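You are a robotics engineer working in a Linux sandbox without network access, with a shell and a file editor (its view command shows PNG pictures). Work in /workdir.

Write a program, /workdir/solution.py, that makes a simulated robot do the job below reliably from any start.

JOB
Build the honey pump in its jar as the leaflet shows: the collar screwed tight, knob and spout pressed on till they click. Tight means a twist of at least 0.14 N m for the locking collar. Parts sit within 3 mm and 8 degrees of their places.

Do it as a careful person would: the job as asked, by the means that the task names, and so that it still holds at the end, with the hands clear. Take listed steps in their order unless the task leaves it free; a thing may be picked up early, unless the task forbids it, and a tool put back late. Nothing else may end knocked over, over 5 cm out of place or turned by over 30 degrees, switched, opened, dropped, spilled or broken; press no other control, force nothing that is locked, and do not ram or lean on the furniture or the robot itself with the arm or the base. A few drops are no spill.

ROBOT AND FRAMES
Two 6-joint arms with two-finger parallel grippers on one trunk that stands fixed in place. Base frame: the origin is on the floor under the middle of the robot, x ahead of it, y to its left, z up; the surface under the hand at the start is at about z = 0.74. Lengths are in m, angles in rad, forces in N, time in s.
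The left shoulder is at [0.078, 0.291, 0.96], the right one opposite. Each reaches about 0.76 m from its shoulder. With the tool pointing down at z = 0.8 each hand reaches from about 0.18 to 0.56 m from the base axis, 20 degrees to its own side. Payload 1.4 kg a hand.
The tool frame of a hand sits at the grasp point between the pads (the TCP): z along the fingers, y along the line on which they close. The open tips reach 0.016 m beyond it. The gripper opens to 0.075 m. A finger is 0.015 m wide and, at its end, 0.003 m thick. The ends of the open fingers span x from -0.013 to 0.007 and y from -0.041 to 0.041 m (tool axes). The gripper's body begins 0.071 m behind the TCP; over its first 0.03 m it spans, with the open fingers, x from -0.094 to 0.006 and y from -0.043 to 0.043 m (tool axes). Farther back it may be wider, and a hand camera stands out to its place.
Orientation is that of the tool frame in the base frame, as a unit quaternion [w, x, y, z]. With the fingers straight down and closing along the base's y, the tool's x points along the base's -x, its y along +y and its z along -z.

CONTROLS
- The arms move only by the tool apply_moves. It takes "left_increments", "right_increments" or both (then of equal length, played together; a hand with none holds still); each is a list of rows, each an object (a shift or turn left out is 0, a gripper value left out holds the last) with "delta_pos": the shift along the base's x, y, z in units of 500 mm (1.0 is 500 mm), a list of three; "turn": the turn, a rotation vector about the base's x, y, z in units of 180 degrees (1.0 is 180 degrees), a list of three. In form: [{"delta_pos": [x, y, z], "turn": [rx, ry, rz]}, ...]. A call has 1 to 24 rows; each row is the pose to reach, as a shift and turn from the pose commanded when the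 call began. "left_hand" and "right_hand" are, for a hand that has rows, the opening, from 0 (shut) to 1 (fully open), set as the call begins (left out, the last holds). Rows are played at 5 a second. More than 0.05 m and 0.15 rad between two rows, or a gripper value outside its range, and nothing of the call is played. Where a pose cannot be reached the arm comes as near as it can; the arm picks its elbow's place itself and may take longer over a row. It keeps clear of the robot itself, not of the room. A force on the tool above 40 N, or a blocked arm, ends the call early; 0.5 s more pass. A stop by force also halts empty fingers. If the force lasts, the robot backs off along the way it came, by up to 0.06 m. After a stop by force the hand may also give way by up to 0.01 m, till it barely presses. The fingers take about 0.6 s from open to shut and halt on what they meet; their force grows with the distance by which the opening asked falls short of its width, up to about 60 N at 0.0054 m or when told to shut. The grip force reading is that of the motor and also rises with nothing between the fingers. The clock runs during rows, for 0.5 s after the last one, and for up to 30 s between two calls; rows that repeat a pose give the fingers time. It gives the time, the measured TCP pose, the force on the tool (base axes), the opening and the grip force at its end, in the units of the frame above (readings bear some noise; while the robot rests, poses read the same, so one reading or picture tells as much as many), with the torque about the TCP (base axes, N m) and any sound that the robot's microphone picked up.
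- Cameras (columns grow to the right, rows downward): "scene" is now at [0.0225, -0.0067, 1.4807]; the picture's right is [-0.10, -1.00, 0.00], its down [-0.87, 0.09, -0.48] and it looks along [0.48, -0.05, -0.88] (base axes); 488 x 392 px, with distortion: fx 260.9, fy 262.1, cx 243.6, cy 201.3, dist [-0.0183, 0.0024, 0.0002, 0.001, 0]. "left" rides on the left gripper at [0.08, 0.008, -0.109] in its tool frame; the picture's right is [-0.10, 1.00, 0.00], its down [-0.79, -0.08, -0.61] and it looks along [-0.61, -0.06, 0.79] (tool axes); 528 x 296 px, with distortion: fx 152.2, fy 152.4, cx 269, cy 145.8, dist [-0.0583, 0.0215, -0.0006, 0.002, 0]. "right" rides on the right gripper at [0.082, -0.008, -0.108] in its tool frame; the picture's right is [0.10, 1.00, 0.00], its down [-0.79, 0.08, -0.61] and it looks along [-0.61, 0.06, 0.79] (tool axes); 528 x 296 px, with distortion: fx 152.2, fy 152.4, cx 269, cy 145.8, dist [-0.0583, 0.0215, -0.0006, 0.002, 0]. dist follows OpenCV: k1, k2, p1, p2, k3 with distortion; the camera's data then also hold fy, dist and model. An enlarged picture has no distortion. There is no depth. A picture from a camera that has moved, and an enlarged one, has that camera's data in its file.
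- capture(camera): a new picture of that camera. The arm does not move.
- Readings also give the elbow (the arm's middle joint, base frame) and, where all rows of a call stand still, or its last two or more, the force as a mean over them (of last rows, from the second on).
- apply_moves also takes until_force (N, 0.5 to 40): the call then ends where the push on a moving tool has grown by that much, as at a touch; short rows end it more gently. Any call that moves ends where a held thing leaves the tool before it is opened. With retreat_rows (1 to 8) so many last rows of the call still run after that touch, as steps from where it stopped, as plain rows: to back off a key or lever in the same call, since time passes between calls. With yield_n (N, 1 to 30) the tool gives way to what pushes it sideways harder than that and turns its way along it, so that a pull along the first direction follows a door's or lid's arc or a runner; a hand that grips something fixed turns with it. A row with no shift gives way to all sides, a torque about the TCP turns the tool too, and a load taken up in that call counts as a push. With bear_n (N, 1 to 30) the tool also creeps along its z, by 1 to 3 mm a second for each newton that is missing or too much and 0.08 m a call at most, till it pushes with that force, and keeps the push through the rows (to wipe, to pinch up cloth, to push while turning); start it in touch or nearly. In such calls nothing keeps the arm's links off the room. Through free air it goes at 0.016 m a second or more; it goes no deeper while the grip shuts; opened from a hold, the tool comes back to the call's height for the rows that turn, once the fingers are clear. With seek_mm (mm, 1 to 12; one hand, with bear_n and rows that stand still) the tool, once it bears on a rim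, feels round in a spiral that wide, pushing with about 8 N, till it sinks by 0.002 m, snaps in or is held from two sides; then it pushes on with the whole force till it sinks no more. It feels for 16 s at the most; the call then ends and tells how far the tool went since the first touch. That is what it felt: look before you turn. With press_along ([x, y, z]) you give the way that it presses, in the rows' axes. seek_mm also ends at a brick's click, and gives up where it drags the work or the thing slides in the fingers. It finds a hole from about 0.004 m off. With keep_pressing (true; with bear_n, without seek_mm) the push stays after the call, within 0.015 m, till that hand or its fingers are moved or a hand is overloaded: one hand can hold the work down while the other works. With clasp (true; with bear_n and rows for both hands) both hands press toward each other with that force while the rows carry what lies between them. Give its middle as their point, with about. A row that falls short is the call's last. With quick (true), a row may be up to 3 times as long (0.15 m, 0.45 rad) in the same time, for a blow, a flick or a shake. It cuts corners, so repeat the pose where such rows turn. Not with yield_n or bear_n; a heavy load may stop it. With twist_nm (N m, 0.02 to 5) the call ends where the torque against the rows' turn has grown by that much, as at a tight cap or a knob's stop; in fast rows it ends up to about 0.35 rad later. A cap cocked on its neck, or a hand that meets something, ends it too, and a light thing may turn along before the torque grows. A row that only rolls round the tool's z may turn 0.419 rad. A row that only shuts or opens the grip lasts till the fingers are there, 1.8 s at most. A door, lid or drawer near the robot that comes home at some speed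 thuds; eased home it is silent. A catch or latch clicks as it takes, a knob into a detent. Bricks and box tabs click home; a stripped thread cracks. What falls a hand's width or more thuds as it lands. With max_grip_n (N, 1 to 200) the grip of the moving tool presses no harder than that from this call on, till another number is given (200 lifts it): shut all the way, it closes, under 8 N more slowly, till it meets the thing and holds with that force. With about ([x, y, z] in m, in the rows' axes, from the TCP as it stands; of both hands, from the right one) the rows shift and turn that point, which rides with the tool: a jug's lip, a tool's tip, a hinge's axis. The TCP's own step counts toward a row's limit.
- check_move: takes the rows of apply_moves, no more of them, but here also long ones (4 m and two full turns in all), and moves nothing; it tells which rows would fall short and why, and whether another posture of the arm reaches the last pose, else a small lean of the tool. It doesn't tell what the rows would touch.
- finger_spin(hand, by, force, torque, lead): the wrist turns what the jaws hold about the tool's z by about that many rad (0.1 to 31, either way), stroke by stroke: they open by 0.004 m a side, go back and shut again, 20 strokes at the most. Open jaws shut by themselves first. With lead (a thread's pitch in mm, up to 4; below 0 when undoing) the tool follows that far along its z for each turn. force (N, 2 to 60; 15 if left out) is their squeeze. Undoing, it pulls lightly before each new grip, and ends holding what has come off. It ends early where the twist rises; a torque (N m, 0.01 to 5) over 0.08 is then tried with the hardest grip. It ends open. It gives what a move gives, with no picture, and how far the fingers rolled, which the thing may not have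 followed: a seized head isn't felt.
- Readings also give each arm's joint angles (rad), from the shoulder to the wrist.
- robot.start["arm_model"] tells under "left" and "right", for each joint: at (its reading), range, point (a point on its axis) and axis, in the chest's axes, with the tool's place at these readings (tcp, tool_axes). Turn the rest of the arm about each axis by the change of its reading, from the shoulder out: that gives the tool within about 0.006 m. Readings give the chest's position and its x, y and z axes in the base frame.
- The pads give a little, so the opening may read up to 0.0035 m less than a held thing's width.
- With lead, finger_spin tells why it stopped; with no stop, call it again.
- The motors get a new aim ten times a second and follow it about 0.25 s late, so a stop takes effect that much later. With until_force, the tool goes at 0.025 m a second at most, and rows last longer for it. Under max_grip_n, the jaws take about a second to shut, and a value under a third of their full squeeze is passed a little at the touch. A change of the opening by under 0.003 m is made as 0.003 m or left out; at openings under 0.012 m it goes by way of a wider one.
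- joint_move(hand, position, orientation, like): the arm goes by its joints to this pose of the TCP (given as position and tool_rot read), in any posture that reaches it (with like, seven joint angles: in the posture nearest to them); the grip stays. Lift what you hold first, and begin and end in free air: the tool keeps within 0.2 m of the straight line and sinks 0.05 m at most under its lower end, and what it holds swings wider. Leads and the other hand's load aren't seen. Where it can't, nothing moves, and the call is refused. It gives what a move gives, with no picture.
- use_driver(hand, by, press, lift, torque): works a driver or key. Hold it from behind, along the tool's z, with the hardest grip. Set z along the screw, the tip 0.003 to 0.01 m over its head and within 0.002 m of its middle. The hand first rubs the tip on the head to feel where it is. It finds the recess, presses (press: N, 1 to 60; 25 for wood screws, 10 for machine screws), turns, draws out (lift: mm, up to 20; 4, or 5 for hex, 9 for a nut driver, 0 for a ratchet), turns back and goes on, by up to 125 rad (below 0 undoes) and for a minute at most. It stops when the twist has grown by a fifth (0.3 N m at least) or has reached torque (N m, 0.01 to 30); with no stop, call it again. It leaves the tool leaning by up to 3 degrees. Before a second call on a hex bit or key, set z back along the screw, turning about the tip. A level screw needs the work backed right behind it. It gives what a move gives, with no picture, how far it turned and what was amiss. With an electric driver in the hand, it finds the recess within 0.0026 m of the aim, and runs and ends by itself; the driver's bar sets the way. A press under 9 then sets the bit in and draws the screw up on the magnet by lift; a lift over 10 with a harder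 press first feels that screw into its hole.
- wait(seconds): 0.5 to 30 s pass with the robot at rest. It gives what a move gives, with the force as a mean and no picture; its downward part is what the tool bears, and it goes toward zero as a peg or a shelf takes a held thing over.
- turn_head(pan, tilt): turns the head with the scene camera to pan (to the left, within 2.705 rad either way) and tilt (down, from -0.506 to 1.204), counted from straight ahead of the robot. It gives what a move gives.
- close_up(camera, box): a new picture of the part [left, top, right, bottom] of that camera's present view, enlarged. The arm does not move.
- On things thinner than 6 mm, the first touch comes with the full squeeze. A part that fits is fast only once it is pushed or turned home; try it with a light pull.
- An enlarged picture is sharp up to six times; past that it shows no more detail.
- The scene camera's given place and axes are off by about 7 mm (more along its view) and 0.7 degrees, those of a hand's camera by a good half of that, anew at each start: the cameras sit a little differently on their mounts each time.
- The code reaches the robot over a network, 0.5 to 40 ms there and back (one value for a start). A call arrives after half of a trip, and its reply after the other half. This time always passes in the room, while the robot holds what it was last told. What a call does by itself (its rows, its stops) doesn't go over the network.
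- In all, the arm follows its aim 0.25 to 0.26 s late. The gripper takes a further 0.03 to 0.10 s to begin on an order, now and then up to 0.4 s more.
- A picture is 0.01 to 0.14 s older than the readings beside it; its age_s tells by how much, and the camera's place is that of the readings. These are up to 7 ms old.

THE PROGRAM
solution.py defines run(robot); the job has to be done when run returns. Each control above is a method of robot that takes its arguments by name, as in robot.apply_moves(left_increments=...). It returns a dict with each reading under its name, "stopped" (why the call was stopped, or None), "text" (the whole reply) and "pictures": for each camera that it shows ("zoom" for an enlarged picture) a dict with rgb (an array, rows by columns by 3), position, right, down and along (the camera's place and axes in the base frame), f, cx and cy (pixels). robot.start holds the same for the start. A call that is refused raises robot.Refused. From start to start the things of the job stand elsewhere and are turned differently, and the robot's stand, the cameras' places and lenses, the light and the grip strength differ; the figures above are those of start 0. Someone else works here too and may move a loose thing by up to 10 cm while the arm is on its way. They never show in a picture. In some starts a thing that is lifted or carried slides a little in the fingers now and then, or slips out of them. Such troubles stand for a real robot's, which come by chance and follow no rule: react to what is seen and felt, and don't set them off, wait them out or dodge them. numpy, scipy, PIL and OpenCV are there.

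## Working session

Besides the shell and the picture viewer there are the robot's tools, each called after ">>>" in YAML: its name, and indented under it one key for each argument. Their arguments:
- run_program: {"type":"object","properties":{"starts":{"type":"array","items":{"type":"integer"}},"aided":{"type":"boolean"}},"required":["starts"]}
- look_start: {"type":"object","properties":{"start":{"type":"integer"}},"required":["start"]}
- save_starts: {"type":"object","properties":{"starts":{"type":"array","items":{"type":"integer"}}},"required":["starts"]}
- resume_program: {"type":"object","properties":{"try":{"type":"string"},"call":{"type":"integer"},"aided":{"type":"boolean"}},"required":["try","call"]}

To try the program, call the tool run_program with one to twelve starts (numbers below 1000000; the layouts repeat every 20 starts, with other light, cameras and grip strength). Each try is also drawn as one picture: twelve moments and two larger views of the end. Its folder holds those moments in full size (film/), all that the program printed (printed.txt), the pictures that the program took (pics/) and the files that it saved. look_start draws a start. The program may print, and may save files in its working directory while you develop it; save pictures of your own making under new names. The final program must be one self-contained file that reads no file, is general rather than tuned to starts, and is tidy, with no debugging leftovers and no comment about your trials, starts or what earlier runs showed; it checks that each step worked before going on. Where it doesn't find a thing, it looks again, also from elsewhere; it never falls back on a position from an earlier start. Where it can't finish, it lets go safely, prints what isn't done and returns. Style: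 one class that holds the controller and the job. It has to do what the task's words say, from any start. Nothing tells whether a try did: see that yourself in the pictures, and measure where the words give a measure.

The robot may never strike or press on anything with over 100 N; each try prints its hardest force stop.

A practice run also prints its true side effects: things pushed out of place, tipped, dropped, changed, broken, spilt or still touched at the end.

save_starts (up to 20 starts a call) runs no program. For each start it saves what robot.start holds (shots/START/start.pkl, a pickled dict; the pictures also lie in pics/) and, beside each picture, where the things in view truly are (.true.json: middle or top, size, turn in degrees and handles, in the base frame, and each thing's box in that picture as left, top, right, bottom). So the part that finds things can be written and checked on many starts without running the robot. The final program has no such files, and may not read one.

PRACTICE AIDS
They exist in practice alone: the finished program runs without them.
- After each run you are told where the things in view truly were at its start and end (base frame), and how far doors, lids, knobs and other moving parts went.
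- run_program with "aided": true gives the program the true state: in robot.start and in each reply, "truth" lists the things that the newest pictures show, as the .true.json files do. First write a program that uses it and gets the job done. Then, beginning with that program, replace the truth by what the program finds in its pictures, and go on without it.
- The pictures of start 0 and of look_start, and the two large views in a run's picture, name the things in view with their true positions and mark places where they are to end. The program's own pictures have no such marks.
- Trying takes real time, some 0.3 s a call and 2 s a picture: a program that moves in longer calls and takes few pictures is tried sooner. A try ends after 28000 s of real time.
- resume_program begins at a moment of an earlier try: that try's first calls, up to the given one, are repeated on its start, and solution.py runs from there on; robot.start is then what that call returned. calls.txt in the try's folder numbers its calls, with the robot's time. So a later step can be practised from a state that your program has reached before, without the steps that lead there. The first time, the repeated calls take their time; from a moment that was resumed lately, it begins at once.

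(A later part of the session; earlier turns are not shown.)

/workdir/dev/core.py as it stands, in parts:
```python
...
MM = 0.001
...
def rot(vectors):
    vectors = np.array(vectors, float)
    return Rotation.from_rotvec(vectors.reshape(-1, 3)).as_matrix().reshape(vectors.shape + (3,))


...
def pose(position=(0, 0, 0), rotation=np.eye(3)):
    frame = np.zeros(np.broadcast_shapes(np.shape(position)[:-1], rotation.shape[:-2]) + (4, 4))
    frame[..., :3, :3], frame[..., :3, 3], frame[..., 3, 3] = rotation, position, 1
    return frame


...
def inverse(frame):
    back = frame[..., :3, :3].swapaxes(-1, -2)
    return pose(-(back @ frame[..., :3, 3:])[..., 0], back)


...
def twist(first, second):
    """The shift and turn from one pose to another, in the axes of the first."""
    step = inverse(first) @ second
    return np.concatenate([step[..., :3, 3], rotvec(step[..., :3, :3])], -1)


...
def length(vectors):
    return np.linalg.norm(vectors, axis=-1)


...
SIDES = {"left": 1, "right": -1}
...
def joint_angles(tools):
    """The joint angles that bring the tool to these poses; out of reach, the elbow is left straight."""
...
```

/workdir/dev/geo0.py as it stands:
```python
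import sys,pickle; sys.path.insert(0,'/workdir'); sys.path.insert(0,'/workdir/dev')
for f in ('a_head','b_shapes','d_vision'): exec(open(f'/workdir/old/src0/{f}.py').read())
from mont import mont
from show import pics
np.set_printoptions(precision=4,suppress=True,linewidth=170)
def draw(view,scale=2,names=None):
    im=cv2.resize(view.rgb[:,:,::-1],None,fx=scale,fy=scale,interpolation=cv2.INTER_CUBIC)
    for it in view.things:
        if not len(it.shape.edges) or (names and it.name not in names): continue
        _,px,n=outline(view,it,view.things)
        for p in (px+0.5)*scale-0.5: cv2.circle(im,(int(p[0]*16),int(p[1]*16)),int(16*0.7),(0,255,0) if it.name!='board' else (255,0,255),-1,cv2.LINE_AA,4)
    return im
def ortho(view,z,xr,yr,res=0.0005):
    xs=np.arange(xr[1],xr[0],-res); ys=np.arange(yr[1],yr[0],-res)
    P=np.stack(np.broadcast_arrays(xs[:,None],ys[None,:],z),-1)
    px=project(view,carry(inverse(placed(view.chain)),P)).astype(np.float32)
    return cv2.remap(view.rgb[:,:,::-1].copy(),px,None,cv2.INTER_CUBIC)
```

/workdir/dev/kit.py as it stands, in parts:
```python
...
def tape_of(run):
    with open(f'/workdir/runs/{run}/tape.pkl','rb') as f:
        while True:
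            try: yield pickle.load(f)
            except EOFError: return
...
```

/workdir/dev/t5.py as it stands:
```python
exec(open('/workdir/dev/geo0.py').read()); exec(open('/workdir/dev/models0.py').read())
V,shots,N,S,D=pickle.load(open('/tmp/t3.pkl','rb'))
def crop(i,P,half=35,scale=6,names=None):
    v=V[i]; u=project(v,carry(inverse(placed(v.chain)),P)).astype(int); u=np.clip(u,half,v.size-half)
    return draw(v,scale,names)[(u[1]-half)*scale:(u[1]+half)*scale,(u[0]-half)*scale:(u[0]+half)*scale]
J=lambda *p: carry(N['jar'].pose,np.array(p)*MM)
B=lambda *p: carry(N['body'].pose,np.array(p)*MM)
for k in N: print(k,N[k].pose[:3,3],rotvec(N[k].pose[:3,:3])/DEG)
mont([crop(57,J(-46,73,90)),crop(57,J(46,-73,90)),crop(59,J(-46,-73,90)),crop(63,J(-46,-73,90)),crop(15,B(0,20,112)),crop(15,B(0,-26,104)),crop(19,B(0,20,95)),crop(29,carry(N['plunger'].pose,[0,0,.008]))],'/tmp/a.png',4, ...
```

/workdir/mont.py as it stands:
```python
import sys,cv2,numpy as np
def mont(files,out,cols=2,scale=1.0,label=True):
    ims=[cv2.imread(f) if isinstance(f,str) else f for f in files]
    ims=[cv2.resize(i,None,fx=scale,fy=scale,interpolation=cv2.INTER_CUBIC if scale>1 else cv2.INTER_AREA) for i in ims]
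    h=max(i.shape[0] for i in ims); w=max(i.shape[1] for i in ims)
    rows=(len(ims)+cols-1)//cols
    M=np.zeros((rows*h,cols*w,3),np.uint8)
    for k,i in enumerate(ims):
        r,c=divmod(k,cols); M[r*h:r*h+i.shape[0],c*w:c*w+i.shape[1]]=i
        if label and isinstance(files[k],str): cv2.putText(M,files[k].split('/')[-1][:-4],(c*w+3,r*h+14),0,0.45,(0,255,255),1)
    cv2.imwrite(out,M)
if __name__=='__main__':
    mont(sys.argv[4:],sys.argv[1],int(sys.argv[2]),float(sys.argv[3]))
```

```bash
cd /workdir && for s in 125 126 101 100 122 124 133; do echo "== $s"; grep "TROUBLE\|first touch\|stopped\|GONE\|KIT MOVED\|helpers 0\|plan_drag" runs/060_start$s/log.txt | cut -c1-190; grep stroke runs/060_start$s/log.txt | awk '{printf "%s:%s ", $4,$5}'; echo; done
```

```text
== 125
[80]   in, offset [  1.   -1.1 -11. ] helpers 0
[849] !! ['stopped in row 2 (right hand): the arm was blocked (hand on something outside); the commanded pose is now the measured one'] 
[873] TROUBLE install_spout RuntimeError('the fingers missed the part') grasp < pick < install
[897] !! ['stopped in row 3 (right hand): the arm was blocked; the commanded pose is now the measured one'] 
[905] TROUBLE install_spout RuntimeError('the spout has not clicked') install
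[931] !! ['heard: snap', 'stopped in row 3 (right hand): the arm was blocked; the commanded pose is now the measured one'] 
25:0.04 25:0.07 25:0.0 25:0.05 25:0.07 25:0.08 25:0.07 25:0.03 25:0.21 9:0.36 
== 126
[248] !! ['the right tool went since the first touch: [0.0032, 0.0011, -0.0004]'] 
[325] !! ['the left tool went since the first touch: [-0.0026, -0.0001, -0.0298]', 'stopped in row 2 (left hand): it sank and bears again, or is held from two sides; the commanded pose is no
[432] confirm collar right -0.21 agree 0.03  GONE
[487] plan_drag ('right', 'tilt 56 head 69', array([ -31., -116.,    0.])) 3s
[759] KIT MOVED [-0.   0.1 -0.2 -0.1  0.  -0. ]
25:0.05 25:0.05 25:0.05 25:0.01 25:0.06 25:0.02 25:0.04 25:0.02 25:0.23 9:0.85 
== 101
[477] !! ['the right tool went since the first touch: [0.0034, 0.0004, -0.003]'] 
[553] !! ['stopped in row 7 (right hand): the held thing left the tool; the commanded pose is now the measured one'] 
[554] TROUBLE install_collar RuntimeError('the collar slipped out of the fingers') send < drive < follow < travel < put < install
[730] !! ['stopped in row 21 (right hand): the torque grew by the amount asked; the commanded pose is now the measured one'] 
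25:0.01 25:0.02 25:0.02 25:0.03 25:0.01 25:0.06 25:0.04 25:0.03 25:0.16 25:inf 9:0.77 
== 100
[661]   in, offset [ -0.4  -1.2 -32.1] helpers 0
[789] !! ['the right tool went since the first touch: [0.0002, -0.0013, -0.0118]', 'stopped in row 2 (right hand): it sank and bears again, or is held from two sides; the commanded pose is n
25:0.03 25:0.02 25:0.03 25:0.02 25:0.01 25:0.06 25:-0.01 25:0.03 25:0.33 9:0.83 
== 122
[234] TROUBLE install_spring RuntimeError('the left hand has met something') line_up < align < put < install
[283] TROUBLE install_spring RuntimeError('the left hand has met something') line_up < align < put < install
[367] !! ['the left tool went since the first touch: [-0.0112, 0.0013, -0.0034]'] 
[395] TROUBLE install_spring RuntimeError('the left hand has met something') line_up < align < put < install
[438] !! ['stopped in row 7 (left hand): the held thing left the tool; the commanded pose is now the measured one'] 
[439] TROUBLE install_spring RuntimeError('the spring slipped out of the fingers') send < drive < follow < travel < put < install
[594] !! ['the left tool went since the first touch: [-0.0065, 0.0002, -0.0312]', 'stopped in row 2 (left hand): it sank and bears again, or is held from two sides; the commanded pose is now
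[724] plan_drag ('right', 'tilt 56 head 37', array([  -0., -120.,    0.])) 1s
[932] !! ['stopped in row 4 (left hand): the torque grew by the amount asked; the commanded pose is now the measured one'] 
[1128] !! ['stopped in row 6 (right hand): the held thing left the tool; the commanded pose is now the measured one'] 
[1129] TROUBLE install_spout RuntimeError('the spout slipped out of the fingers') send < drive < glide < lift < bring < install
[1208] !! ['the right tool went since the first touch: [0.0002, 0.0002, -0.0115]', 'stopped in row 2 (right hand): it sank and bears again, or is held from two sides; the commanded pose is n
[1214] !! ['stopped in row 2 (right hand): the arm was blocked (hand on something outside); the commanded pose is now the measured one'] 
[1247] !! ['heard: snap', 'stopped in row 3 (left hand): the arm was blocked; the commanded pose is now the measured one'] 
25:0.1 25:0.03 25:0.05 25:0.04 25:0.04 25:0.06 25:0.04 25:0.03 25:inf 9:0.96 
== 124
25:-0.03 25:0.05 25:0.01 25:0.05 25:0.03 25:0.06 25:0.05 25:0.01 25:0.28 9:0.73 
== 133
[391] TROUBLE install_lid RuntimeError('the right hand has met something') line_up < close_in < pick < bring < install
[512] !! ['the right tool went since the first touch: [-0.0028, 0.0008, -0.0265]', 'stopped in row 2 (right hand): it sank and bears again, or is held from two sides; the commanded pose is n
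[634] !! ['stopped in row 24 (right hand): the torque grew by the amount asked; the commanded pose is now the measured one'] 
[704] !! ['stopped in row 3 (right hand): the torque grew by the amount asked; the commanded pose is now the measured one'] 
[790] !! ['the right tool went since the first touch: [0.0001, -0.0021, -0.0405]', 'stopped in row 2 (right hand): it sank and bears again, or is held from two sides; the commanded pose is n
25:inf 9:0.08 25:0.05 25:0.04 25:0.05 25:0.06 25:-0.01 25:0.01 25:0.04 25:inf 9:0.74 
```

```bash
cd /workdir && ./lg 060_start137 945 1135 200
```

```text
[947] confirm knob right 0.33 agree 0.49 0.8/0 [0.2 -0.7 0. 0. -0. -16.9]
[947] plan knob right [4.9 0.77] w 38.0 tilt 45 head 43 at [-143.1 48.4 0.] [-0. -0. 1.] 0s
[952] confirm knob right 0.59 agree 0.63 0.6/0 [-0.2 0.3 0. -0. -0. -0.1]
[956] grasp 38.0 -> [37.2 36.9] 53N
[961] measure knob slip [-0.2 -0.1 1.3 -0.3 2.4 0.3] at [-146.2 46. 40.3] [2.3 2.] agree [0.68 0.73]
[965] put knob right tilt 48 head 28 11.0 cost 3.1
[973] measure knob slip [-0.5 0.3 0.8 0. -2.8 -0.] at [0.2 23. 194.5] [-2.5 -1.1] agree [0.6 0.68 0.58] host [-0.6 19.7 83.6] [0. 0.01 1.]
[980] line_up 6 [-1.1 -0.5 -1.6] -> [-0.3 0.2 -1.2]
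[985] measure knob slip [-0.1 -0.2 0.4 -0.8 -0. 0.8] at [-0.4 20.6 171.7] [0.7 -0.9] agree [0.61 0.62 0.44] host [-1.2 19.6 83.4] [0.01 0.01 1.]
[987] in, offset [2. -0.3 -7.8] helpers 1
[988] glide 9 [2.2 1.2 4.] F [-3.9, -1.6, 11.6] [0.11, 0.01, 0.04]
[989] !! ['stopped in row 3 (right hand): the arm was blocked; the commanded pose is now the measured one'] 
[990] glide 0.0 [3.1 2.2 3.4] F [1.5, 1.5, 0.9] [-0.01, 0.05, 0.01]
[999] watch knob 0.64 [0. 19.9 159.4] [0.04 0.01 1.] [0.73 0.5 0.72]
[999] plan knob right [4.18 0.65] w 38.0 tilt 50 head 29 at [0. 19.9 159.4] [0.04 0.01 1.] 0s
[1006] watch knob 0.61 [0.8 19.7 159.2] [0.02 0. 1.] [0.58 0.64]
[1009] line_up 1 [-0.6 -2.7 1.6] -> [-0.3 -1.1 1.7]
[1011] grasp 38.0 -> [37.4 36.9] 50N
[1012] glide 8 [3.1 -0.3 5.2] F [1.1, 0.1, 8.8] [0.0, 0.06, 0.0]
[1013] !! ['stopped in row 3 (right hand): the arm was blocked; the commanded pose is now the measured one'] 
[1014] glide 0.0 [5.4 0.9 3.5] F [-1.7, -1.0, 0.4] [-0.03, 0.01, -0.01]
[1021] watch knob 0.63 [0.8 20. 159.3] [-0.01 -0.01 1.] [0.63 0.64]
[1021] TROUBLE install_knob RuntimeError('the knob has not clicked') install
[1031] watch knob 0.71 [0. 20.5 159.] [0.04 -0.01 1.] [0.75 0.68]
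[1031] plan knob right [4.3 0.75] w 38.0 tilt 50 head -1 at [0. 20.5 159.] [0.04 -0.01 1.] 0s
[1037] watch knob 0.66 [0.5 20.4 159.4] [0.03 -0.01 1.] [0.69 0.62]
[1039] line_up 1 [-2.7 3.3 -1.4] -> [-0.6 0.4 0.5]
[1048] line_up 8 [-1. -1.8 0.7] -> [-0.7 0.1 -0.1]
[1050] grasp 38.0 -> [37.2 36.9] 50N
[1051] glide 8 [3.2 0.1 5.] F [-0.8, -0.1, 8.7] [-0.01, 0.1, 0.01]
[1052] !! ['stopped in row 3 (right hand): the arm was blocked; the commanded pose is now the measured one'] 
[1053] glide 0.0 [5.4 0.4 3.4] F [-1.6, 0.0, 1.2] [0.04, -0.02, -0.02]
[1060] watch knob 0.65 [0.4 20.8 160.2] [-0. 0.01 1.] [0.65 0.65]
[1060] TROUBLE install_knob RuntimeError('the knob has not clicked') install
[1060] route right 0.022 True 1.0s [0.51 0.68 1.26 0.42 -0.41 0.33] [-0.81 0.06 1.55 1.38 0. -0.01] [20. 30.]
[1071] watch knob 0.74 [-0.2 20.7 159.1] [0.04 -0.01 1.] [0.79 0.7]
[1071] plan knob right [4.45 0.59] w 38.0 tilt 66 head 44 at [-0.2 20.7 159.1] [0.04 -0.01 1.] 0s
[1077] watch knob 0.74 [0.3 20.9 159.1] [-0.02 -0.01 1.] [0.77 0.7]
[1079] line_up 1 [1.9 -2.2 0.7] -> [-0.6 0.4 -0.7]
[1082] grasp 38.0 -> [37.7 36.9] 51N
[1083] !! ['stopped in row 5 (right hand): the arm was blocked; the commanded pose is now the measured one'] 
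[1084] glide 0.0 [2.3 2.6 2.6] F [-1.9, -0.2, -1.2] [0.0, -0.04, -0.02]
[1091] watch knob 0.69 [0.7 20.5 158.7] [0.01 -0.01 1.] [0.71 0.67]
[1091] TROUBLE install_knob RuntimeError('the knob has not clicked') install
[1101] watch knob 0.71 [0.3 20.7 159.] [0.04 -0.01 1.] [0.75 0.67]
[1101] plan knob right [4.52 0.54] w 38.0 tilt 73 head 14 at [0.3 20.7 159.] [0.04 -0.01 1.] 0s
[1107] watch knob 0.68 [0.9 20.5 158.8] [-0.01 -0.01 1.] [0.67 0.69]
[1109] line_up 1 [-1.3 2.6 -0.7] -> [-0.2 1.5 0.5]
[1112] line_up 2 [0.4 1.2 1.6] -> [0.6 -0.4 0.6]
[1114] grasp 38.0 -> [37.4 36.9] 51N
[1115] !! ['stopped in row 11 (right hand): the arm was blocked; the commanded pose is now the measured one'] 
[1116] glide 0.0 [6.4 2.2 10.5] F [-1.2, -0.9, 0.1] [0.02, 0.0, -0.03]
[1118] !! ['heard: thud'] 
[1123] watch knob 0.17 nowhere [0.21 0.12]
[1123] TROUBLE install_knob RuntimeError('the knob is not home') leave < install
[1133] watch knob 0.16 nowhere [0.13 0.2]
```

```bash
cd /workdir && cat src/e_arm.py
```

```text
# ---------------------------------------------------------------- the arms

SIDES = {"left": 1, "right": -1}
JOINT_AXES = np.array([Z, Y, Y, Y, Z, X])
JOINT_SEATS = pose(MM * np.array([(0, 0, 0), (20, 0, 0), (0, 0, 264), (245, 0, 60), (74, 0, 0), (0, 0, 0)]))
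JOINT_SEATS[2] = JOINT_SEATS[2] @ spin(Y, -np.pi / 2)
TOOL_SEAT = pose((0.1663, 0, -0.044), rot(Y * np.pi / 2))
JOINT_LOW = np.array([-2.0, -1.5, 0.45, -1.51, -1.51, -2.04])
JOINT_HIGH = np.array([2.0, 2.0, 2.9, 1.51, 1.51, 2.04])
LINK_MASSES = (1, (0, 0, 0.13), 1.4), (2, (0.13, 0, 0.05), 1.0), (3, (0.06, 0, 0.02), 0.45), (5, (0.057, 0, 0), 1.0)
STIFFNESS = np.array([80, 80, 80, 12, 12, 12])
FRICTION_LAG = np.array([4, 15, 11, 10, 8, 6]) * 1e-3
SAG = np.array([0, -2, -3, 1, 0, 0]) * 1e-3
BACKLASH = 0.002
WRIST_TORQUE, MOST_YIELD = 2.2, 0.215
FULL_OPENING = 0.075
TRUNK = shape(solid(grid((-60, 162), (-412, 412), (835, 895))), solid(drum([(30, 890), (30, 1500)], (-35, 0))))

# What the readings don't tell of an arm, in rows of six: the place of its foot, the seat of its tool,
# and for each joint its zero, its give under load, its backlash and what is left over.
FLAW_MEAN = np.ravel([[0.007, 0, -0.006, 0, -0.021, 0], [0] * 6, [0] * 6,
                      [0, 0.001, 0, 0.0045, 0.006, 0], [BACKLASH] * 6, [0] * 6])
FLAW_SPREAD = np.ravel([[0.02, 0.02, 0.008, 0.008, 0.01, 0.016], [0.001] * 3 + [0.007] * 3,
                        [0.012, 0.014, 0.014, 0.05, 0.05, 0.05], [1e-4, 0.001, 0.0015, 0.004, 0.006, 0.001],
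                        [0.0007] * 6, [0.001, 0.001, 0.001, 0.002, 0.002, 0.002]])


def links(angles):
    """The frames of the six joints and of the tool, from the arm's foot."""
    frames = [np.eye(4)]
    for k in range(6):
        frames.append(frames[-1] @ JOINT_SEATS[k] @ spin(JOINT_AXES[k], angles[..., k]))
    return np.stack(frames[1:] + [frames[-1] @ TOOL_SEAT], -3)


def tool_at(angles):
    return links(angles)[..., 6, :, :]


def joint_angles(tools):
    """The joint angles that bring the tool to these poses; out of reach, the elbow is left straight."""
    wrist = carry(tools, (-0.044, 0, -0.1663))
    heading = np.arctan2(wrist[..., 1], wrist[..., 0])
    axes = rot(np.multiply.outer(-heading, Z)) @ tools[..., :3, :3]
    pitch = (np.arctan2(-axes[..., 2, 2], axes[..., 0, 2]) + np.pi / 2) % (2 * np.pi) - np.pi / 2
    yaw = np.arcsin(np.clip(axes[..., 1, 2], -1, 1))
    roll = np.arctan2(np.sin(pitch) * axes[..., 0, 1] + np.cos(pitch) * axes[..., 2, 1],
                      (axes[..., 1, 1] + 1e-12) / np.maximum(np.cos(yaw), 1e-6))
    out = length(wrist[..., :2]) - 0.02 - 0.074 * np.cos(pitch)
    up = wrist[..., 2] + 0.074 * np.sin(pitch)
    upper, fore = 0.264, np.hypot(0.245, 0.06)
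    bend = np.arccos(np.clip((out ** 2 + up ** 2 - upper ** 2 - fore ** 2) / (2 * upper * fore), -1, 1))
    shoulder = np.arctan2(out, up) - np.arctan2(fore * np.sin(bend), upper + fore * np.cos(bend))
    elbow = bend + np.arctan2(0.06, 0.245)
    return np.stack([heading, shoulder, elbow, pitch - shoulder - elbow + np.pi / 2, yaw, roll], -1)


def leeway(angles):
    """How far the nearest joint is from the end of its range."""
    return np.minimum(angles - JOINT_LOW, JOINT_HIGH - angles).min(-1)


def levers(frames, point):
    """How a point moves with each joint."""
    axes = np.einsum("kij,kj->ki", frames[:6, :3, :3], JOINT_AXES)
    return np.cross(axes, point - frames[:6, :3, 3])


def burden(arm):
    """The downward force on the tool: the weight of what it holds, less the push that it exerts."""
    return (arm.part.weight if arm.part else 0.0) - arm.push


def yielding(arm, angles):
    """How far the aim has to lie beyond these angles for the soft joints to hold them.

    A push that is too much for the wrist is leaned a little toward the way in which the hand points.
    """
    frames = links(angles)
    slopes = levers(frames, frames[6, :3, 3])
    load = slopes[:, 2] * burden(arm)
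    lean = np.linalg.lstsq(slopes[3:5, :2], load[3:5].clip(-WRIST_TORQUE, WRIST_TORQUE) - load[3:5], rcond=0.1)[0]
    return SAG + (load + slopes[:, :2] @ lean * min(1, 7 / (length(lean) + 1e-9))) / STIFFNESS


def joint_errors(arm, angles, flaws):
    frames = links(angles)
    load = -burden(arm) * levers(frames, frames[6, :3, 3])[:, 2]
    for k, at, mass in LINK_MASSES:
        load -= 9.81 * mass * levers(frames, carry(frames[k], at))[:, 2] * (np.arange(6) <= k)
    flank = np.clip(arm.flank + load / 0.04, -1, 1)
    return np.einsum("...kj,kj->...j", flaws[..., 2:, :], [np.ones(6), load, flank, np.ones(6)])


def true_links(arm, angles, flaws=None):
    """Where the links truly are, in the kit's frame, when the motors read these angles."""
    flaws = arm.flaws if flaws is None else flaws
    flaws = flaws.reshape(flaws.shape[:-1] + (6, 6))
    errors = joint_errors(arm, angles if angles.ndim == 1 else angles[len(angles) // 2], flaws)
    frames = twisted(arm.foot, flaws[..., :1, :]) @ links(angles + errors)
    frames[..., 6, :, :] = twisted(frames[..., 6, :, :], flaws[..., 1, :])
    return frames


def motor_angles(arm, tools):
    """The readings at which the tool truly has these poses; exact for one, near enough for a stack."""
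    flaws = arm.flaws.reshape(6, 6)
    true = joint_angles(inverse(twisted(arm.foot, flaws[0])) @ tools @ inverse(twisted(np.eye(4), flaws[1])))
    angles = true - joint_errors(arm, arm.angles, flaws)
    for _ in range(2 * (tools.ndim == 2)):
        angles = true - joint_errors(arm, angles, flaws)
    return angles


def tool_doubt(arm):
    """The tool's pose as reckoned, its slopes against the arm's flaws, and its covariance."""
    tools = true_links(arm, arm.angles, arm.flaws + 1e-5 * np.eye(37, 36, -1))[:, 6]
    slopes = twist(tools[0], tools[1:]).T / 1e-5
    return tools[0], slopes, slopes @ arm.doubt @ slopes.T


def learn_flaws(arm, seen, information):
    """A Kalman update of the arm's flaws from a fit that placed the tool."""
    reckoned, slopes, doubt = tool_doubt(arm)
    gain = arm.doubt @ slopes.T @ np.linalg.inv(doubt)
    arm.flaws = arm.flaws + gain @ twist(reckoned, seen)
    arm.doubt = arm.doubt - gain @ (doubt - np.linalg.inv(np.linalg.inv(doubt) + information)) @ gain.T


def note_travel(arm, angles):
    """Takes in a new reading: backlash changes sides, and what was only locally true fades."""
    travel, arm.angles = angles - arm.angles, angles
    arm.flank = np.clip(arm.flank - travel / BACKLASH, -1, 1)
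    kept = np.r_[np.ones(30), np.exp(-np.abs(travel) / 0.2 - 0.02)]
    arm.flaws = arm.flaws * kept
    arm.doubt = arm.doubt * np.outer(kept, kept) + np.diag((1 - kept ** 2) * FLAW_SPREAD ** 2)


def row_aims(start, end, pace):
    """Joint aims from one to another, no farther apart than a row may be."""
    tools = tool_at(np.linspace(start, end, 9))
    hops = twist(tools[:-1], tools[1:])
    count = 8 * max(length(hops[:, :3]).max() / 0.04, length(hops[:, 3:]).max() / 0.13, np.abs(end - start).max() / 1.2)
    return list(np.linspace(start, end, 2 + int(count / pace))[1:])


def tool_pose(position, heading, tilt, roll=0.0):
    """A tool that leans from straight down toward a heading."""
    return pose(position) @ spin(Z, heading) @ spin(Y, np.pi - np.asarray(tilt)) @ spin(Z, roll)


# A finger, level by level from its tip: z, x of the near and of the far edge, and thickness.
FINGER = np.array([(16, 5.4, -3, 3), (8, 6.2, -12.3, 3.9), (-14, 8.3, -26.7, 6.4), (-26, 9.4, -34.5, 10),
                   (-40, 10.8, -43.6, 14.4), (-56, 12.3, -56, 19), (-71, 12.3, -80, 20)])


def finger_shape(side):
    levels = [[(x, side * y, z) for y in (0, thick) for x in (near, far)] for z, near, far, thick in FINGER]
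    inner_near, inner_far, outer_near, _ = np.swapaxes(levels, 0, 1)
    lines = inner_near[:6], inner_far[:5], outer_near[:6], [outer_near[0], inner_near[0], inner_far[0]]
    return shape(*[edge(line, 0, 1.5) for line in lines], *[solid(a + b) for a, b in zip(levels, levels[1:])])


def finger_beads(side):
    rows = []
    for z, count in (14.2, 2), (9, 3), (2, 4), (-6, 4), (-14, 4), (-24, 4), (-36, 4), (-50, 4), (-62, 5):
        near, far, thick = (np.interp(-z, -FINGER[:, 0], column) for column in FINGER.T[1:])
        across = np.linspace(near - thick / 2, far + thick / 2, count)
        spare = max(-z / 12, 0)
        rows.append(beads(grid(across, [side * (thick / 2 + spare)], [z]), thick / 2 + spare))
    return np.vstack(rows)


FINGER_SHAPES = {side: finger_shape(side) for side in (-1, 1)}
FINGER_BEADS = {side: finger_beads(side) for side in (-1, 1)}
PALM = shape(solid(grid((-92, 12), (-46, 46), (-84, -58))), solid(grid((-100, -70), (-16, 16), (-116, -84))),
             solid(drum([(31, -84), (31, -175)], (-44, 0))), solid(grid((-20, 80), (-12, 12), (-128, -112))),
             solid(grid((73, 103), (-19, 19), (-131, -101))))
PALM_BEADS = np.vstack([beads(grid((-1, -22, -43, -64, -84), (-36, -12, 12, 36), [-71]), 13),
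                        beads(grid([-44], [0], (-108, -140, -170)), 33), beads([(-86, 0, -100)], 20),
                        beads(grid((0, 22, 44, 66), [0], [-120]), 8), beads(grid([88], (-7, 7), [-116]), 14.5)])
LIMBS = {1: ([(0, 0, 70), (0, 0, 264)], 42), 2: ([(0, 0, 0), (50, 0, 58), (245, 0, 60)], 38),
         3: ([(74, 0, -30), (74, 0, 100)], 42)}
LIMB_SHAPES = {k: shape(*pipe(path, radius).solids) for k, (path, radius) in LIMBS.items()}
LIMB_BEADS = {k: edge(path, radius, 45)[:, (0, 1, 2, 6)] for k, (path, radius) in LIMBS.items()}
```

```bash
cd /workdir && cat /tmp/t5.py; cd dev; python3 /tmp/t5.py 060_start137 985 992 right; python3 /tmp/t5.py 060_start137 1010 1015 right;  python3 /tmp/t5.py 060_start137 1081 1085 right; python3 /tmp/t5.py 060_start137 1113 1119 right; sed -n '987,991p' ../runs/060_start137/calls.txt | cut -c1-600
```

```text
import sys; sys.path.insert(0,'/workdir/dev')
from kit import *
run,a,b,arm=sys.argv[1],int(sys.argv[2]),int(sys.argv[3]),sys.argv[4]
for n,(name,kw,r) in enumerate(tape_of(run)):
    if a<=n<=b and 'time_s' in r:
        R=Rotation.from_quat(np.roll(r[arm+'_tool_rot'],-1)).as_matrix()
        print(n,name[:5],len(kw.get(arm+'_increments',[])),{k:v for k,v in kw.items() if k in('twist_nm','max_grip_n',arm+'_hand')},'yaw %.0f tilt %.0f'%(np.arctan2(R[1,1],R[0,1])/DEG,angle_between(R[:,2],-Z)/DEG),(np.array(r[arm+'_position'])*1e3).round(1),'w %.1f'%(r[arm+'_width']*1e3),'F',r[arm+'_wrist_force'],'T',r[arm+'_ft_torque'],'STOP'*bool(r['stopped']))
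    if n>b: break
986 apply 9 {} yaw 120 tilt 43 [614.5 -70.5 925.9] w 36.9 F [2.0, 0.4, -0.1] T [0.04, 0.02, -0.01] 
987 apply 1 {} yaw 120 tilt 43 [615.4 -70.  926. ] w 36.9 F [3.7, 2.1, 1.4] T [0.01, 0.05, 0.03] 
988 apply 4 {} yaw 120 tilt 42 [613.9 -69.3 921.2] w 36.9 F [-3.9, -1.6, 11.6] T [0.11, 0.01, 0.04] 
989 apply 3 {} yaw 120 tilt 44 [617.7 -68.6 925.8] w 36.9 F [0.2, 0.0, 1.9] T [-0.02, -0.03, 0.08] STOP
990 joint 0 {} yaw 120 tilt 44 [617.5 -68.9 926.2] w 36.9 F [1.5, 1.5, 0.9] T [-0.01, 0.05, 0.01] 
991 apply 3 {} yaw 120 tilt 42 [614.3 -70.  925.9] w 36.9 F [-0.2, 0.0, -0.5] T [0.0, 0.02, 0.02] 
992 apply 1 {'max_grip_n': 200, 'right_hand': 0.6120000000000001} yaw 120 tilt 42 [614.3 -70.1 925.7] w 46.0 F [-0.6, -1.3, -0.7] T [0.01, 0.02, 0.0] 
1010 apply 1 {'max_grip_n': 8, 'right_hand': 0.0} yaw 120 tilt 48 [616.8 -69.5 913. ] w 37.4 F [-1.9, -0.9, 0.1] T [0.0, 0.0, 0.03] 
1011 apply 1 {'max_grip_n': 60, 'right_hand': 0.0} yaw 119 tilt 49 [616.7 -69.4 913. ] w 36.9 F [-0.8, 0.1, 0.6] T [-0.05, 0.07, 0.01] 
1012 apply 4 {} yaw 119 tilt 50 [617.1 -69.1 910.8] w 36.9 F [1.1, 0.1, 8.8] T [0.0, 0.06, 0.0] 
1013 apply 3 {} yaw 120 tilt 52 [621.4 -66.9 914. ] w 36.9 F [-0.6, -0.8, 2.2] T [-0.02, 0.01, 0.04] STOP
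1014 joint 0 {} yaw 119 tilt 51 [621.1 -67.  914.1] w 36.9 F [-1.7, -1.0, 0.4] T [-0.03, 0.01, -0.01] 
1015 apply 3 {} yaw 119 tilt 50 [617.3 -67.9 914.1] w 36.9 F [0.7, -0.5, -1.2] T [-0.01, -0.03, 0.02] 
1081 apply 1 {'max_grip_n': 8, 'right_hand': 0.0} yaw 134 tilt 66 [616.9 -67.3 910.3] w 37.7 F [-1.2, -0.6, -1.0] T [0.01, -0.03, -0.03] 
1082 apply 1 {'max_grip_n': 60, 'right_hand': 0.0} yaw 134 tilt 66 [617.  -67.2 910.2] w 36.9 F [-0.9, 0.1, 0.0] T [0.01, -0.03, 0.0] 
1083 apply 5 {} yaw 134 tilt 66 [621.5 -66.7 912.1] w 36.9 F [-0.8, -0.7, -0.3] T [0.0, -0.05, 0.02] STOP
1084 joint 0 {} yaw 134 tilt 66 [620.6 -67.1 911.3] w 36.9 F [-1.9, -0.2, -1.2] T [0.0, -0.04, -0.02] 
1085 apply 2 {} yaw 134 tilt 65 [620.6 -70.3 911.7] w 36.9 F [1.3, 0.9, -1.1] T [0.02, 0.0, -0.03] 
1113 apply 1 {'max_grip_n': 8, 'right_hand': 0.0} yaw 104 tilt 72 [620.7 -69.9 908.9] w 37.4 F [-1.0, -1.6, 0.3] T [0.01, -0.01, -0.03] 
1114 apply 1 {'max_grip_n': 60, 'right_hand': 0.0} yaw 104 tilt 72 [620.8 -69.9 908.9] w 36.9 F [-0.4, 0.5, 0.9] T [-0.02, 0.01, -0.04] 
1115 apply 11 {} yaw 104 tilt 75 [626.4 -66.7 917.4] w 36.9 F [-0.4, 1.0, 1.2] T [-0.01, 0.0, -0.03] STOP
1116 joint 0 {} yaw 104 tilt 75 [626.7 -66.6 917.9] w 36.9 F [-1.2, -0.9, 0.1] T [0.02, 0.0, -0.03] 
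1117 apply 3 {} yaw 104 tilt 74 [623.9 -66.2 918. ] w 36.9 F [0.4, 0.3, -0.5] T [0.0, -0.01, 0.04] 
1118 apply 1 {'max_grip_n': 200, 'right_hand': 0.6120000000000001} yaw 104 tilt 72 [621.9 -67.5 913.2] w 46.0 F [0.1, 0.3, -1.1] T [-0.01, -0.05, 0.0] 
1119 apply 11 {} yaw 104 tilt 72 [580.8 -78.9 923.3] w 46.0 F [1.8, 0.6, -0.8] T [-0.02, 0.0, 0.0] 
987 1373.9 s apply_moves
988 1375.2 s apply_moves
989 1376.9 s apply_moves
990 1377.7 s joint_move
991 1378.8 s apply_moves
```

```bash
cd /workdir && cat dev/kit.py | head -120; cat dev/rp.py
```

```text
"""dev helpers: drawing, logging, truth"""
import sys,time,pickle,os,json,glob,traceback
sys.path.insert(0,'/workdir'); sys.path.insert(0,'/workdir/dev')
import core
from core import *
from mont import mont
np.set_printoptions(precision=4,suppress=True,linewidth=170)
def draw(view,scale=2,names=None,rad=0.7,text=''):
    im=cv2.resize(view.rgb[:,:,::-1],None,fx=scale,fy=scale,interpolation=cv2.INTER_CUBIC)
    for it in view.things:
        if not len(it.shape.edges) or (names and it.name not in names): continue
        _,px,n=outline(view,it,view.things)
        for p in (px+0.5)*scale-0.5: cv2.circle(im,(int(p[0]*16),int(p[1]*16)),int(16*rad),(255,0,255) if it.name in LANDMARKS else (0,255,255) if 'finger' in it.name else (0,255,0),-1,cv2.LINE_AA,4)
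    if text: cv2.putText(im,text,(3,16),0,.55,(0,0,0),3); cv2.putText(im,text,(3,16),0,.55,(0,255,255),1)
    return im
def mm(t): return np.r_[t[...,:3]*1000,t[...,3:]/DEG].round(1)
def packed(r): return {**r,'pictures':{k:{**p,'rgb':cv2.imencode('.png',np.ascontiguousarray(p['rgb']))[1]} for k,p in r.get('pictures',{}).items()}}
def unpacked(r): return {**r,'pictures':{k:{**p,'rgb':cv2.imdecode(p['rgb'],1)} for k,p in r['pictures'].items()}}
def tape_of(run):
    with open(f'/workdir/runs/{run}/tape.pkl','rb') as f:
        while True:
            try: yield pickle.load(f)
            except EOFError: return
class Spy:
    """counts and times the robot's calls"""
    file=None; last=1e9
    def record(s): s.file=open('tape.pkl','wb'); pickle.dump(('start',{},packed(s.start)),s.file)
    def __init__(s,robot): s.r=robot; s.start=robot.start; s.Refused=robot.Refused; s.n=0; s.t={}; s.truth={}; s.tape=[robot.start]
    def __getattr__(s,name):
        f=getattr(s.r,name)
        def call(**kw):
            t=time.time(); r=f(**kw); s.n+=1; e=s.t.setdefault(name,[0,0]); e[0]+=1; e[1]=round(e[1]+time.time()-t,1)
            for k in r.get('truth') or []: s.truth[k['name'].split()[-1]]=k
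            if s.file: pickle.dump((name,kw,packed(r)),s.file); s.file.flush()
            if s.n>=s.last: raise KeyError('last call')
            s.now=r.get('time_s',0)
            return r
        return call
def truth_of(layout):
    f=f'/tmp/truth{layout}.pkl'
    if not os.path.exists(f):
        T={}
        for g in glob.glob('/workdir/shots/*/pics/*.true.json'):
            if int(g.split('/')[3])%20==layout:
                for t in json.load(open(g))['things']: T.setdefault(t['name'].split()[-1],t)
        pickle.dump(T,open(f,'wb'))
    return pickle.load(open(f,'rb'))
def slim(v): return Record(**{k:x for k,x in v.__dict__.items() if k not in('tensor','distances','camera')},cam=v.camera.name)

class Replay:
    """plays a run's tape back, from a call on"""
    Refused=OSError
    def __init__(s,run,call=0):
        s.tape=tape_of(run)
        for k in range(call+1): r=next(s.tape)[2]
        s.start=unpacked(r)
    def __getattr__(s,name):
        def call(**kw):
            n,_,r=next(s.tape)
            if n!=name: raise KeyError(f'tape has {n}, not {name}')
            return unpacked(r)
        return call
def revive(v):
    """recompute the tensor of a slimmed view"""
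    w=make_view(dict(rgb=v.rgb,f=v.focal[0],fy=v.focal[1],cx=v.centre[0]+.5,cy=v.centre[1]+.5,position=v.told[:3,3],right=v.told[:3,0],down=v.told[:3,1],along=v.told[:3,2]))
    v.tensor=w.tensor; v.camera=Record(name=v.cam); return v
def crops(V,point,radius=.06,size=230,names=None,most=6):
    """enlarged crops around a world point from the views that show it"""
    out=[]
    for v in V:
        p=carry(inverse(placed(v.chain)),point); c=project(v,p); r=v.focal[0]*radius/max(p[2],.01)
        if p[2]<=0 or (c<0).any() or (c>v.size).any(): continue
        s=size/2/r; im=cv2.warpAffine(v.rgb[:,:,::-1],np.array([[s,0,size/2-s*c[0]],[0,s,size/2-s*c[1]]]),(size,size),flags=cv2.INTER_CUBIC)
        for it in v.things:
            if len(it.shape.edges) and (it.name in names if names else True):
                for q in (outline(v,it,v.things)[1]-c)*s+size/2:
                    if (abs(q)<2000).all(): cv2.circle(im,(int(q[0]*16),int(q[1]*16)),9,(255,0,255) if it.name in LANDMARKS else (0,255,255) if 'finger' in it.name else (0,255,0),-1,cv2.LINE_AA,4)
        out.append((-r,im))
    out=[im for _,im in sorted(out,key=lambda t:t[0])][:most]
    return out+[np.zeros((size,size,3),np.uint8)]*(most-len(out))
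"""replays a run's tape offline"""
import sys; sys.path.insert(0,'/workdir/dev')
from job import *
import job
def replay(run,cls=Job,state=None,call=0,last=1e9,verbose=1,log='/tmp/rp/log.txt'):
    os.makedirs('/tmp/rp',exist_ok=True); os.chdir('/tmp/rp'); LOG[0]=open(log,'w') if log else None
    if state:
        J,n=load(f'{run}/{state}'); spy=Spy(Replay(run,n)); spy.n=n; J.robot=spy; J.troubles=RuntimeError,ValueError; refresh(J); J.__class__=cls
    else: spy=Spy(Replay(run)); J=cls(spy); J.layout=int(run.split('start')[1].split('_')[0])%20
    spy.last=last; J.references,J.most_troubles,J.verbose=False,99,verbose
    try: J.build()
    except (KeyError,StopIteration) as e: print('end',spy.n,repr(e))
    return J
```

```bash
cd /workdir/dev && cat > /tmp/t6.py <<'E'
import sys; sys.path.insert(0,'/workdir/dev')
from kit import *
import re
np.set_printoptions(precision=3,suppress=True,linewidth=200)
def told(r,a): return pose(r[a+'_position'],Rotation.from_quat(np.roll(r[a+'_tool_rot'],-1)).as_matrix())
for run in sys.argv[1:]:
    cmd={}; last=None
    for n,(name,kw,r) in enumerate(tape_of(run)):
        if 'time_s' not in r: continue
        for a,s in SIDES.items():
            sh=pose((0.06,0.3*s,0.96)); J=lambda t: joint_angles(inverse(sh)@t)
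            if a not in cmd: cmd[a]=told(r,a)
            if name=='joint_move' and kw['hand']==a: cmd[a]=pose(kw['position'],Rotation.from_quat(np.roll(kw['orientation'],-1)).as_matrix())
            if name=='apply_moves' and a+'_increments' in kw:
                rows=kw[a+'_increments']; T=[pose(cmd[a][:3,3]+0.5*np.array(x['delta_pos']),rot(np.pi*np.array(x['turn']))@cmd[a][:3,:3]) for x in rows]
                st=r['stopped'] or ''
                blocked='blocked' in str(st)
                m=re.search(r'row (\d+)',r['text']) if blocked else None
                t=T[int(m.group(1))-1] if m else T[-1]
                ref=told(last if blocked else r,a)
                lag=J(t)-J(ref); tw=twist(ref,t)
                if (blocked or np.abs(lag).max()>0.17) and 'bear_n' not in kw and (blocked or not st):
                    print(run[:3]+run[9:],n,a[0],'BLK%s/%d'%(m.group(1),len(rows)) if blocked else 'ok %d'%len(rows),'o' if 'outside' in r['text'] else '', lag.round(2),'mm %.0f rot %.2f'%(length(tw[:3])/MM,length(tw[3:])),'Fz',r[a+'_wrist_force'][2],'dt %.1f'%(r['time_s']-last['time_s']),'SNAP'*('snap' in r['text']))
                cmd[a]=T[-1] if not st else told(r,a)
        last=r
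E
python3 /tmp/t6.py $(cd ../runs; ls -d 060_*) | head -120
```

```text
060100 794 r ok 2  [ 0.    0.08  0.04  0.07 -0.19 -0.  ] mm 81 rot 0.27 Fz 14.4 dt 0.9 
060100 795 r ok 2  [ 0.02  0.1   0.05  0.08 -0.21 -0.  ] mm 94 rot 0.31 Fz 16.2 dt 0.9 
060100 796 r ok 2  [ 0.04  0.11  0.08  0.12 -0.24 -0.  ] mm 114 rot 0.38 Fz 19.7 dt 1.0 SNAP
060101 993 r ok 2  [ 0.01  0.1   0.05  0.04 -0.18  0.  ] mm 92 rot 0.27 Fz 14.4 dt 0.9 
060101 994 r ok 2  [ 0.01  0.11  0.07  0.05 -0.21  0.  ] mm 107 rot 0.31 Fz 17.5 dt 1.0 
060101 995 r ok 2  [ 0.04  0.13  0.09  0.06 -0.22  0.02] mm 125 rot 0.36 Fz 21.3 dt 1.0 SNAP
060122 1069 l ok 3  [-0.    0.12  0.08  0.18  0.04  0.01] mm 125 rot 0.38 Fz 18.3 dt 1.1 SNAP
060122 1214 r BLK2/2 o [-0.    0.13  0.11  0.14 -0.18 -0.01] mm 144 rot 0.41 Fz 0.0 dt 1.4 
060122 1246 l ok 3  [-0.01  0.1   0.04  0.18 -0.04 -0.04] mm 108 rot 0.31 Fz 12.5 dt 1.2 
060122 1247 l BLK3/3  [-0.01  0.13  0.05  0.22 -0.05 -0.04] mm 132 rot 0.38 Fz -0.3 dt 1.6 SNAP
060125 849 r BLK2/2 o [ 0.    0.14  0.1   0.15 -0.15 -0.01] mm 144 rot 0.40 Fz -0.6 dt 1.4 
060125 896 r ok 2  [-0.    0.09  0.04  0.18 -0.02 -0.  ] mm 95 rot 0.30 Fz 10.2 dt 0.9 
060125 897 r BLK3/3  [ 0.    0.11  0.05  0.21 -0.03 -0.  ] mm 118 rot 0.37 Fz 0.6 dt 1.7 
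060125 931 r BLK3/3  [-0.    0.12  0.06  0.16 -0.13 -0.01] mm 123 rot 0.36 Fz 1.7 dt 1.6 SNAP
060126 917 r ok 2  [ 0.01  0.11  0.04  0.05 -0.18  0.01] mm 88 rot 0.27 Fz 15.5 dt 0.9 
060126 918 r ok 2  [ 0.02  0.12  0.07  0.07 -0.2   0.01] mm 106 rot 0.33 Fz 18.4 dt 0.9 SNAP
060133 808 r ok 5  [-0.44 -0.08  0.09  0.07  0.41  0.07] mm 38 rot 0.45 Fz 0.8 dt 1.0 
060133 951 r ok 2  [ 0.    0.08  0.03 -0.03 -0.2  -0.01] mm 72 rot 0.21 Fz 13.7 dt 1.0 
060133 952 r ok 2  [ 0.02  0.09  0.04 -0.05 -0.22 -0.  ] mm 82 rot 0.24 Fz 17.0 dt 0.9 
060133 953 r ok 2  [ 0.04  0.1   0.05 -0.06 -0.25 -0.  ] mm 95 rot 0.28 Fz 20.0 dt 1.0 
060133 954 r ok 3  [ 0.04  0.1   0.04 -0.06 -0.25  0.01] mm 90 rot 0.28 Fz 16.0 dt 1.1 SNAP
060137 989 r BLK3/3  [ 0.    0.11  0.06  0.15 -0.01 -0.  ] mm 112 rot 0.32 Fz 1.9 dt 1.7 
060137 1013 r BLK3/3  [ 0.01  0.1   0.07  0.16 -0.02 -0.01] mm 116 rot 0.32 Fz 2.2 dt 1.7 
060137 1052 r BLK3/3  [ 0.01  0.11  0.06  0.15  0.03 -0.01] mm 111 rot 0.31 Fz 0.7 dt 1.7 
060137 1083 r BLK5/5  [ 0.    0.09  0.01  0.19 -0.03 -0.01] mm 100 rot 0.30 Fz -0.3 dt 2.1 
060137 1115 r BLK11/11  [-0.    0.09  0.03  0.19  0.01 -0.  ] mm 108 rot 0.31 Fz 1.2 dt 3.3 
```

```bash
cd /workdir/dev && sed -i "s/'mm %.0f rot %.2f'%(length(tw\[:3\])\/MM,length(tw\[3:\]))/'mm %.0f rot %.2f'%(length(tw[:3])\/MM,length(tw[3:])),((t-ref)[:3,3]\/MM).round(),J(ref).round(1)/" /tmp/t6.py && python3 /tmp/t6.py $(cd ../runs; ls -d 05[0-9]_* 060_* | while read d; do [ -f $d/tape.pkl ] && echo $d; done) > /tmp/blk.txt; wc -l /tmp/blk.txt; grep BLK /tmp/blk.txt | sed 's/  */ /g; s/\[ /[/g; s/ \]/]/g' | cut -c1-170; echo; awk '{for(i=1;i<=NF;i++) if($i=="mm" && $(i+1)>=100) print}' /tmp/blk.txt | grep -v BLK | sed 's/  */ /g; s/\[ /[/g; s/ \]/]/g' | cut -c1-170
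```

```text
63 /tmp/blk.txt
059115 950 r BLK2/2 o [0.01 0.15 0.1 0.16 -0.2 0.] mm 152 rot 0.45 [-59. -33. -137.] [0.3 1. 1.2 0.1 1.2 -0.7] Fz 1.3 dt 1.4 
059115 979 r BLK3/3 [-0.01 0.15 0.08 0.18 0.08 -0.] mm 141 rot 0.41 [-72. -39. -115.] [0.6 0.8 1.2 0.5 -0.4 0.5] Fz 2.6 dt 1.6 SNAP
059118 733 r BLK3/3 [0. 0.09 0.06 0.19 0.05 -0.] mm 106 rot 0.34 [-53. -28. -87.] [0.6 0.4 2. -0.2 -0.5 0.3] Fz -0.4 dt 1.6 
060122 1214 r BLK2/2 o [-0. 0.13 0.11 0.14 -0.18 -0.01] mm 144 rot 0.41 [-57. -40. -126.] [0.3 1. 1.2 0.3 1.1 -0.8] Fz 0.0 dt 1.4 
060122 1247 l BLK3/3 [-0.01 0.13 0.05 0.22 -0.05 -0.04] mm 132 rot 0.38 [-67. 35. -108.] [-0.7 0.8 1.4 0.2 0.5 -0.5] Fz -0.3 dt 1.6 SNAP
060125 849 r BLK2/2 o [0. 0.14 0.1 0.15 -0.15 -0.01] mm 144 rot 0.40 [-55. -36. -129.] [0.4 1. 1.1 0.3 1.1 -0.7] Fz -0.6 dt 1.4 
060125 897 r BLK3/3 [0. 0.11 0.05 0.21 -0.03 -0.] mm 118 rot 0.37 [-46. -18. -107.] [0.4 0.9 1.6 -0.8 1. -0.2] Fz 0.6 dt 1.7 
060125 931 r BLK3/3 [-0. 0.12 0.06 0.16 -0.13 -0.01] mm 123 rot 0.36 [-42. -33. -111.] [0.4 1. 1.1 0.3 1.1 -0.7] Fz 1.7 dt 1.6 SNAP
060137 989 r BLK3/3 [0. 0.11 0.06 0.15 -0.01 -0.] mm 112 rot 0.32 [-54. -24. -95.] [0.4 0.8 1. 0.6 0.1 -0.1] Fz 1.9 dt 1.7 
060137 1013 r BLK3/3 [0.01 0.1 0.07 0.16 -0.02 -0.01] mm 116 rot 0.32 [-58. -23. -98.] [0.4 0.8 1.3 0.3 0.1 -0.1] Fz 2.2 dt 1.7 
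060137 1052 r BLK3/3 [0.01 0.11 0.06 0.15 0.03 -0.01] mm 111 rot 0.31 [-53. -19. -96.] [0.5 0.8 1.1 0.4 -0.4 0.3] Fz 0.7 dt 1.7 
060137 1083 r BLK5/5 [0. 0.09 0.01 0.19 -0.03 -0.01] mm 100 rot 0.30 [-41. -16. -90.] [0.3 0.7 1.6 -0.2 0.4 -0.2] Fz -0.3 dt 2.1 
060137 1115 r BLK11/11 [-0. 0.09 0.03 0.19 0.01 -0.] mm 108 rot 0.31 [-42. -19. -98.] [0.4 0.7 1.7 -0.5 -0.2 0.] Fz 1.2 dt 3.3 

059103 821 r ok 2 [0. 0.09 0.07 0.19 0.08 0.01] mm 105 rot 0.36 [-68. -35. -71.] [0.6 0.1 2.3 -0. -0.5 0.4] Fz 20.3 dt 1.0 SNAP
059115 949 r ok 3 [0.01 0.12 0.07 0.14 -0.17 -0.01] mm 122 rot 0.36 [-41. -25. -113.] [0.3 1. 1.2 0.1 1.2 -0.7] Fz 17.9 dt 1.1 
059118 850 r ok 2 [0.04 0.12 0.07 0.04 -0.21 -0.] mm 107 rot 0.31 [-48. -11. -95.] [0.1 0.8 1.4 0.7 1.2 -1.3] Fz 22.1 dt 0.9 
059118 851 r ok 2 [0.05 0.14 0.07 0.05 -0.23 0.] mm 119 rot 0.35 [-56. -11. -105.] [0.1 0.8 1.4 0.7 1.2 -1.3] Fz 23.5 dt 0.9 
059118 852 r ok 3 [0.05 0.14 0.05 0.05 -0.23 0.] mm 113 rot 0.34 [-49. -8. -101.] [0.1 0.9 1.3 0.8 1.2 -1.3] Fz 22.8 dt 1.2 
059118 853 r ok 5 [0.04 0.11 0.06 0.07 -0.25 -0.] mm 106 rot 0.34 [-48. -15. -93.] [0.1 0.8 1.5 0.7 1.2 -1.3] Fz 21.5 dt 1.5 SNAP
059119 713 r ok 2 [0.02 0.11 0.06 0.05 -0.2 -0.01] mm 103 rot 0.29 [-25. -28. -95.] [0.4 0.9 1.1 1.1 0.7 1.8] Fz 17.4 dt 0.9 SNAP
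060100 796 r ok 2 [0.04 0.11 0.08 0.12 -0.24 -0.] mm 114 rot 0.38 [-56. -17. -98.] [0.2 0.7 1.9 0.3 0.9 2.] Fz 19.7 dt 1.0 SNAP
060101 994 r ok 2 [0.01 0.11 0.07 0.05 -0.21 0.] mm 107 rot 0.31 [-38. -23. -98.] [0.1 1. 1.1 0.8 1.2 -1.3] Fz 17.5 dt 1.0 
060101 995 r ok 2 [0.04 0.13 0.09 0.06 -0.22 0.02] mm 125 rot 0.36 [-57. -10. -111.] [0.1 1. 1.1 0.8 1.2 -1.3] Fz 21.3 dt 1.0 SNAP
060122 1069 l ok 3 [-0. 0.12 0.08 0.18 0.04 0.01] mm 125 rot 0.38 [-64. 36. -101.] [-0.4 0.7 1.2 0.6 -0.3 0.2] Fz 18.3 dt 1.1 SNAP
060122 1246 l ok 3 [-0.01 0.1 0.04 0.18 -0.04 -0.04] mm 108 rot 0.31 [-53. 27. -90.] [-0.7 0.8 1.4 0.2 0.5 -0.5] Fz 12.5 dt 1.2 
060126 918 r ok 2 [0.02 0.12 0.07 0.07 -0.2 0.01] mm 106 rot 0.33 [-49. -20. -92.] [0.1 0.8 1.5 0.6 1.2 -1.2] Fz 18.4 dt 0.9 SNAP
```

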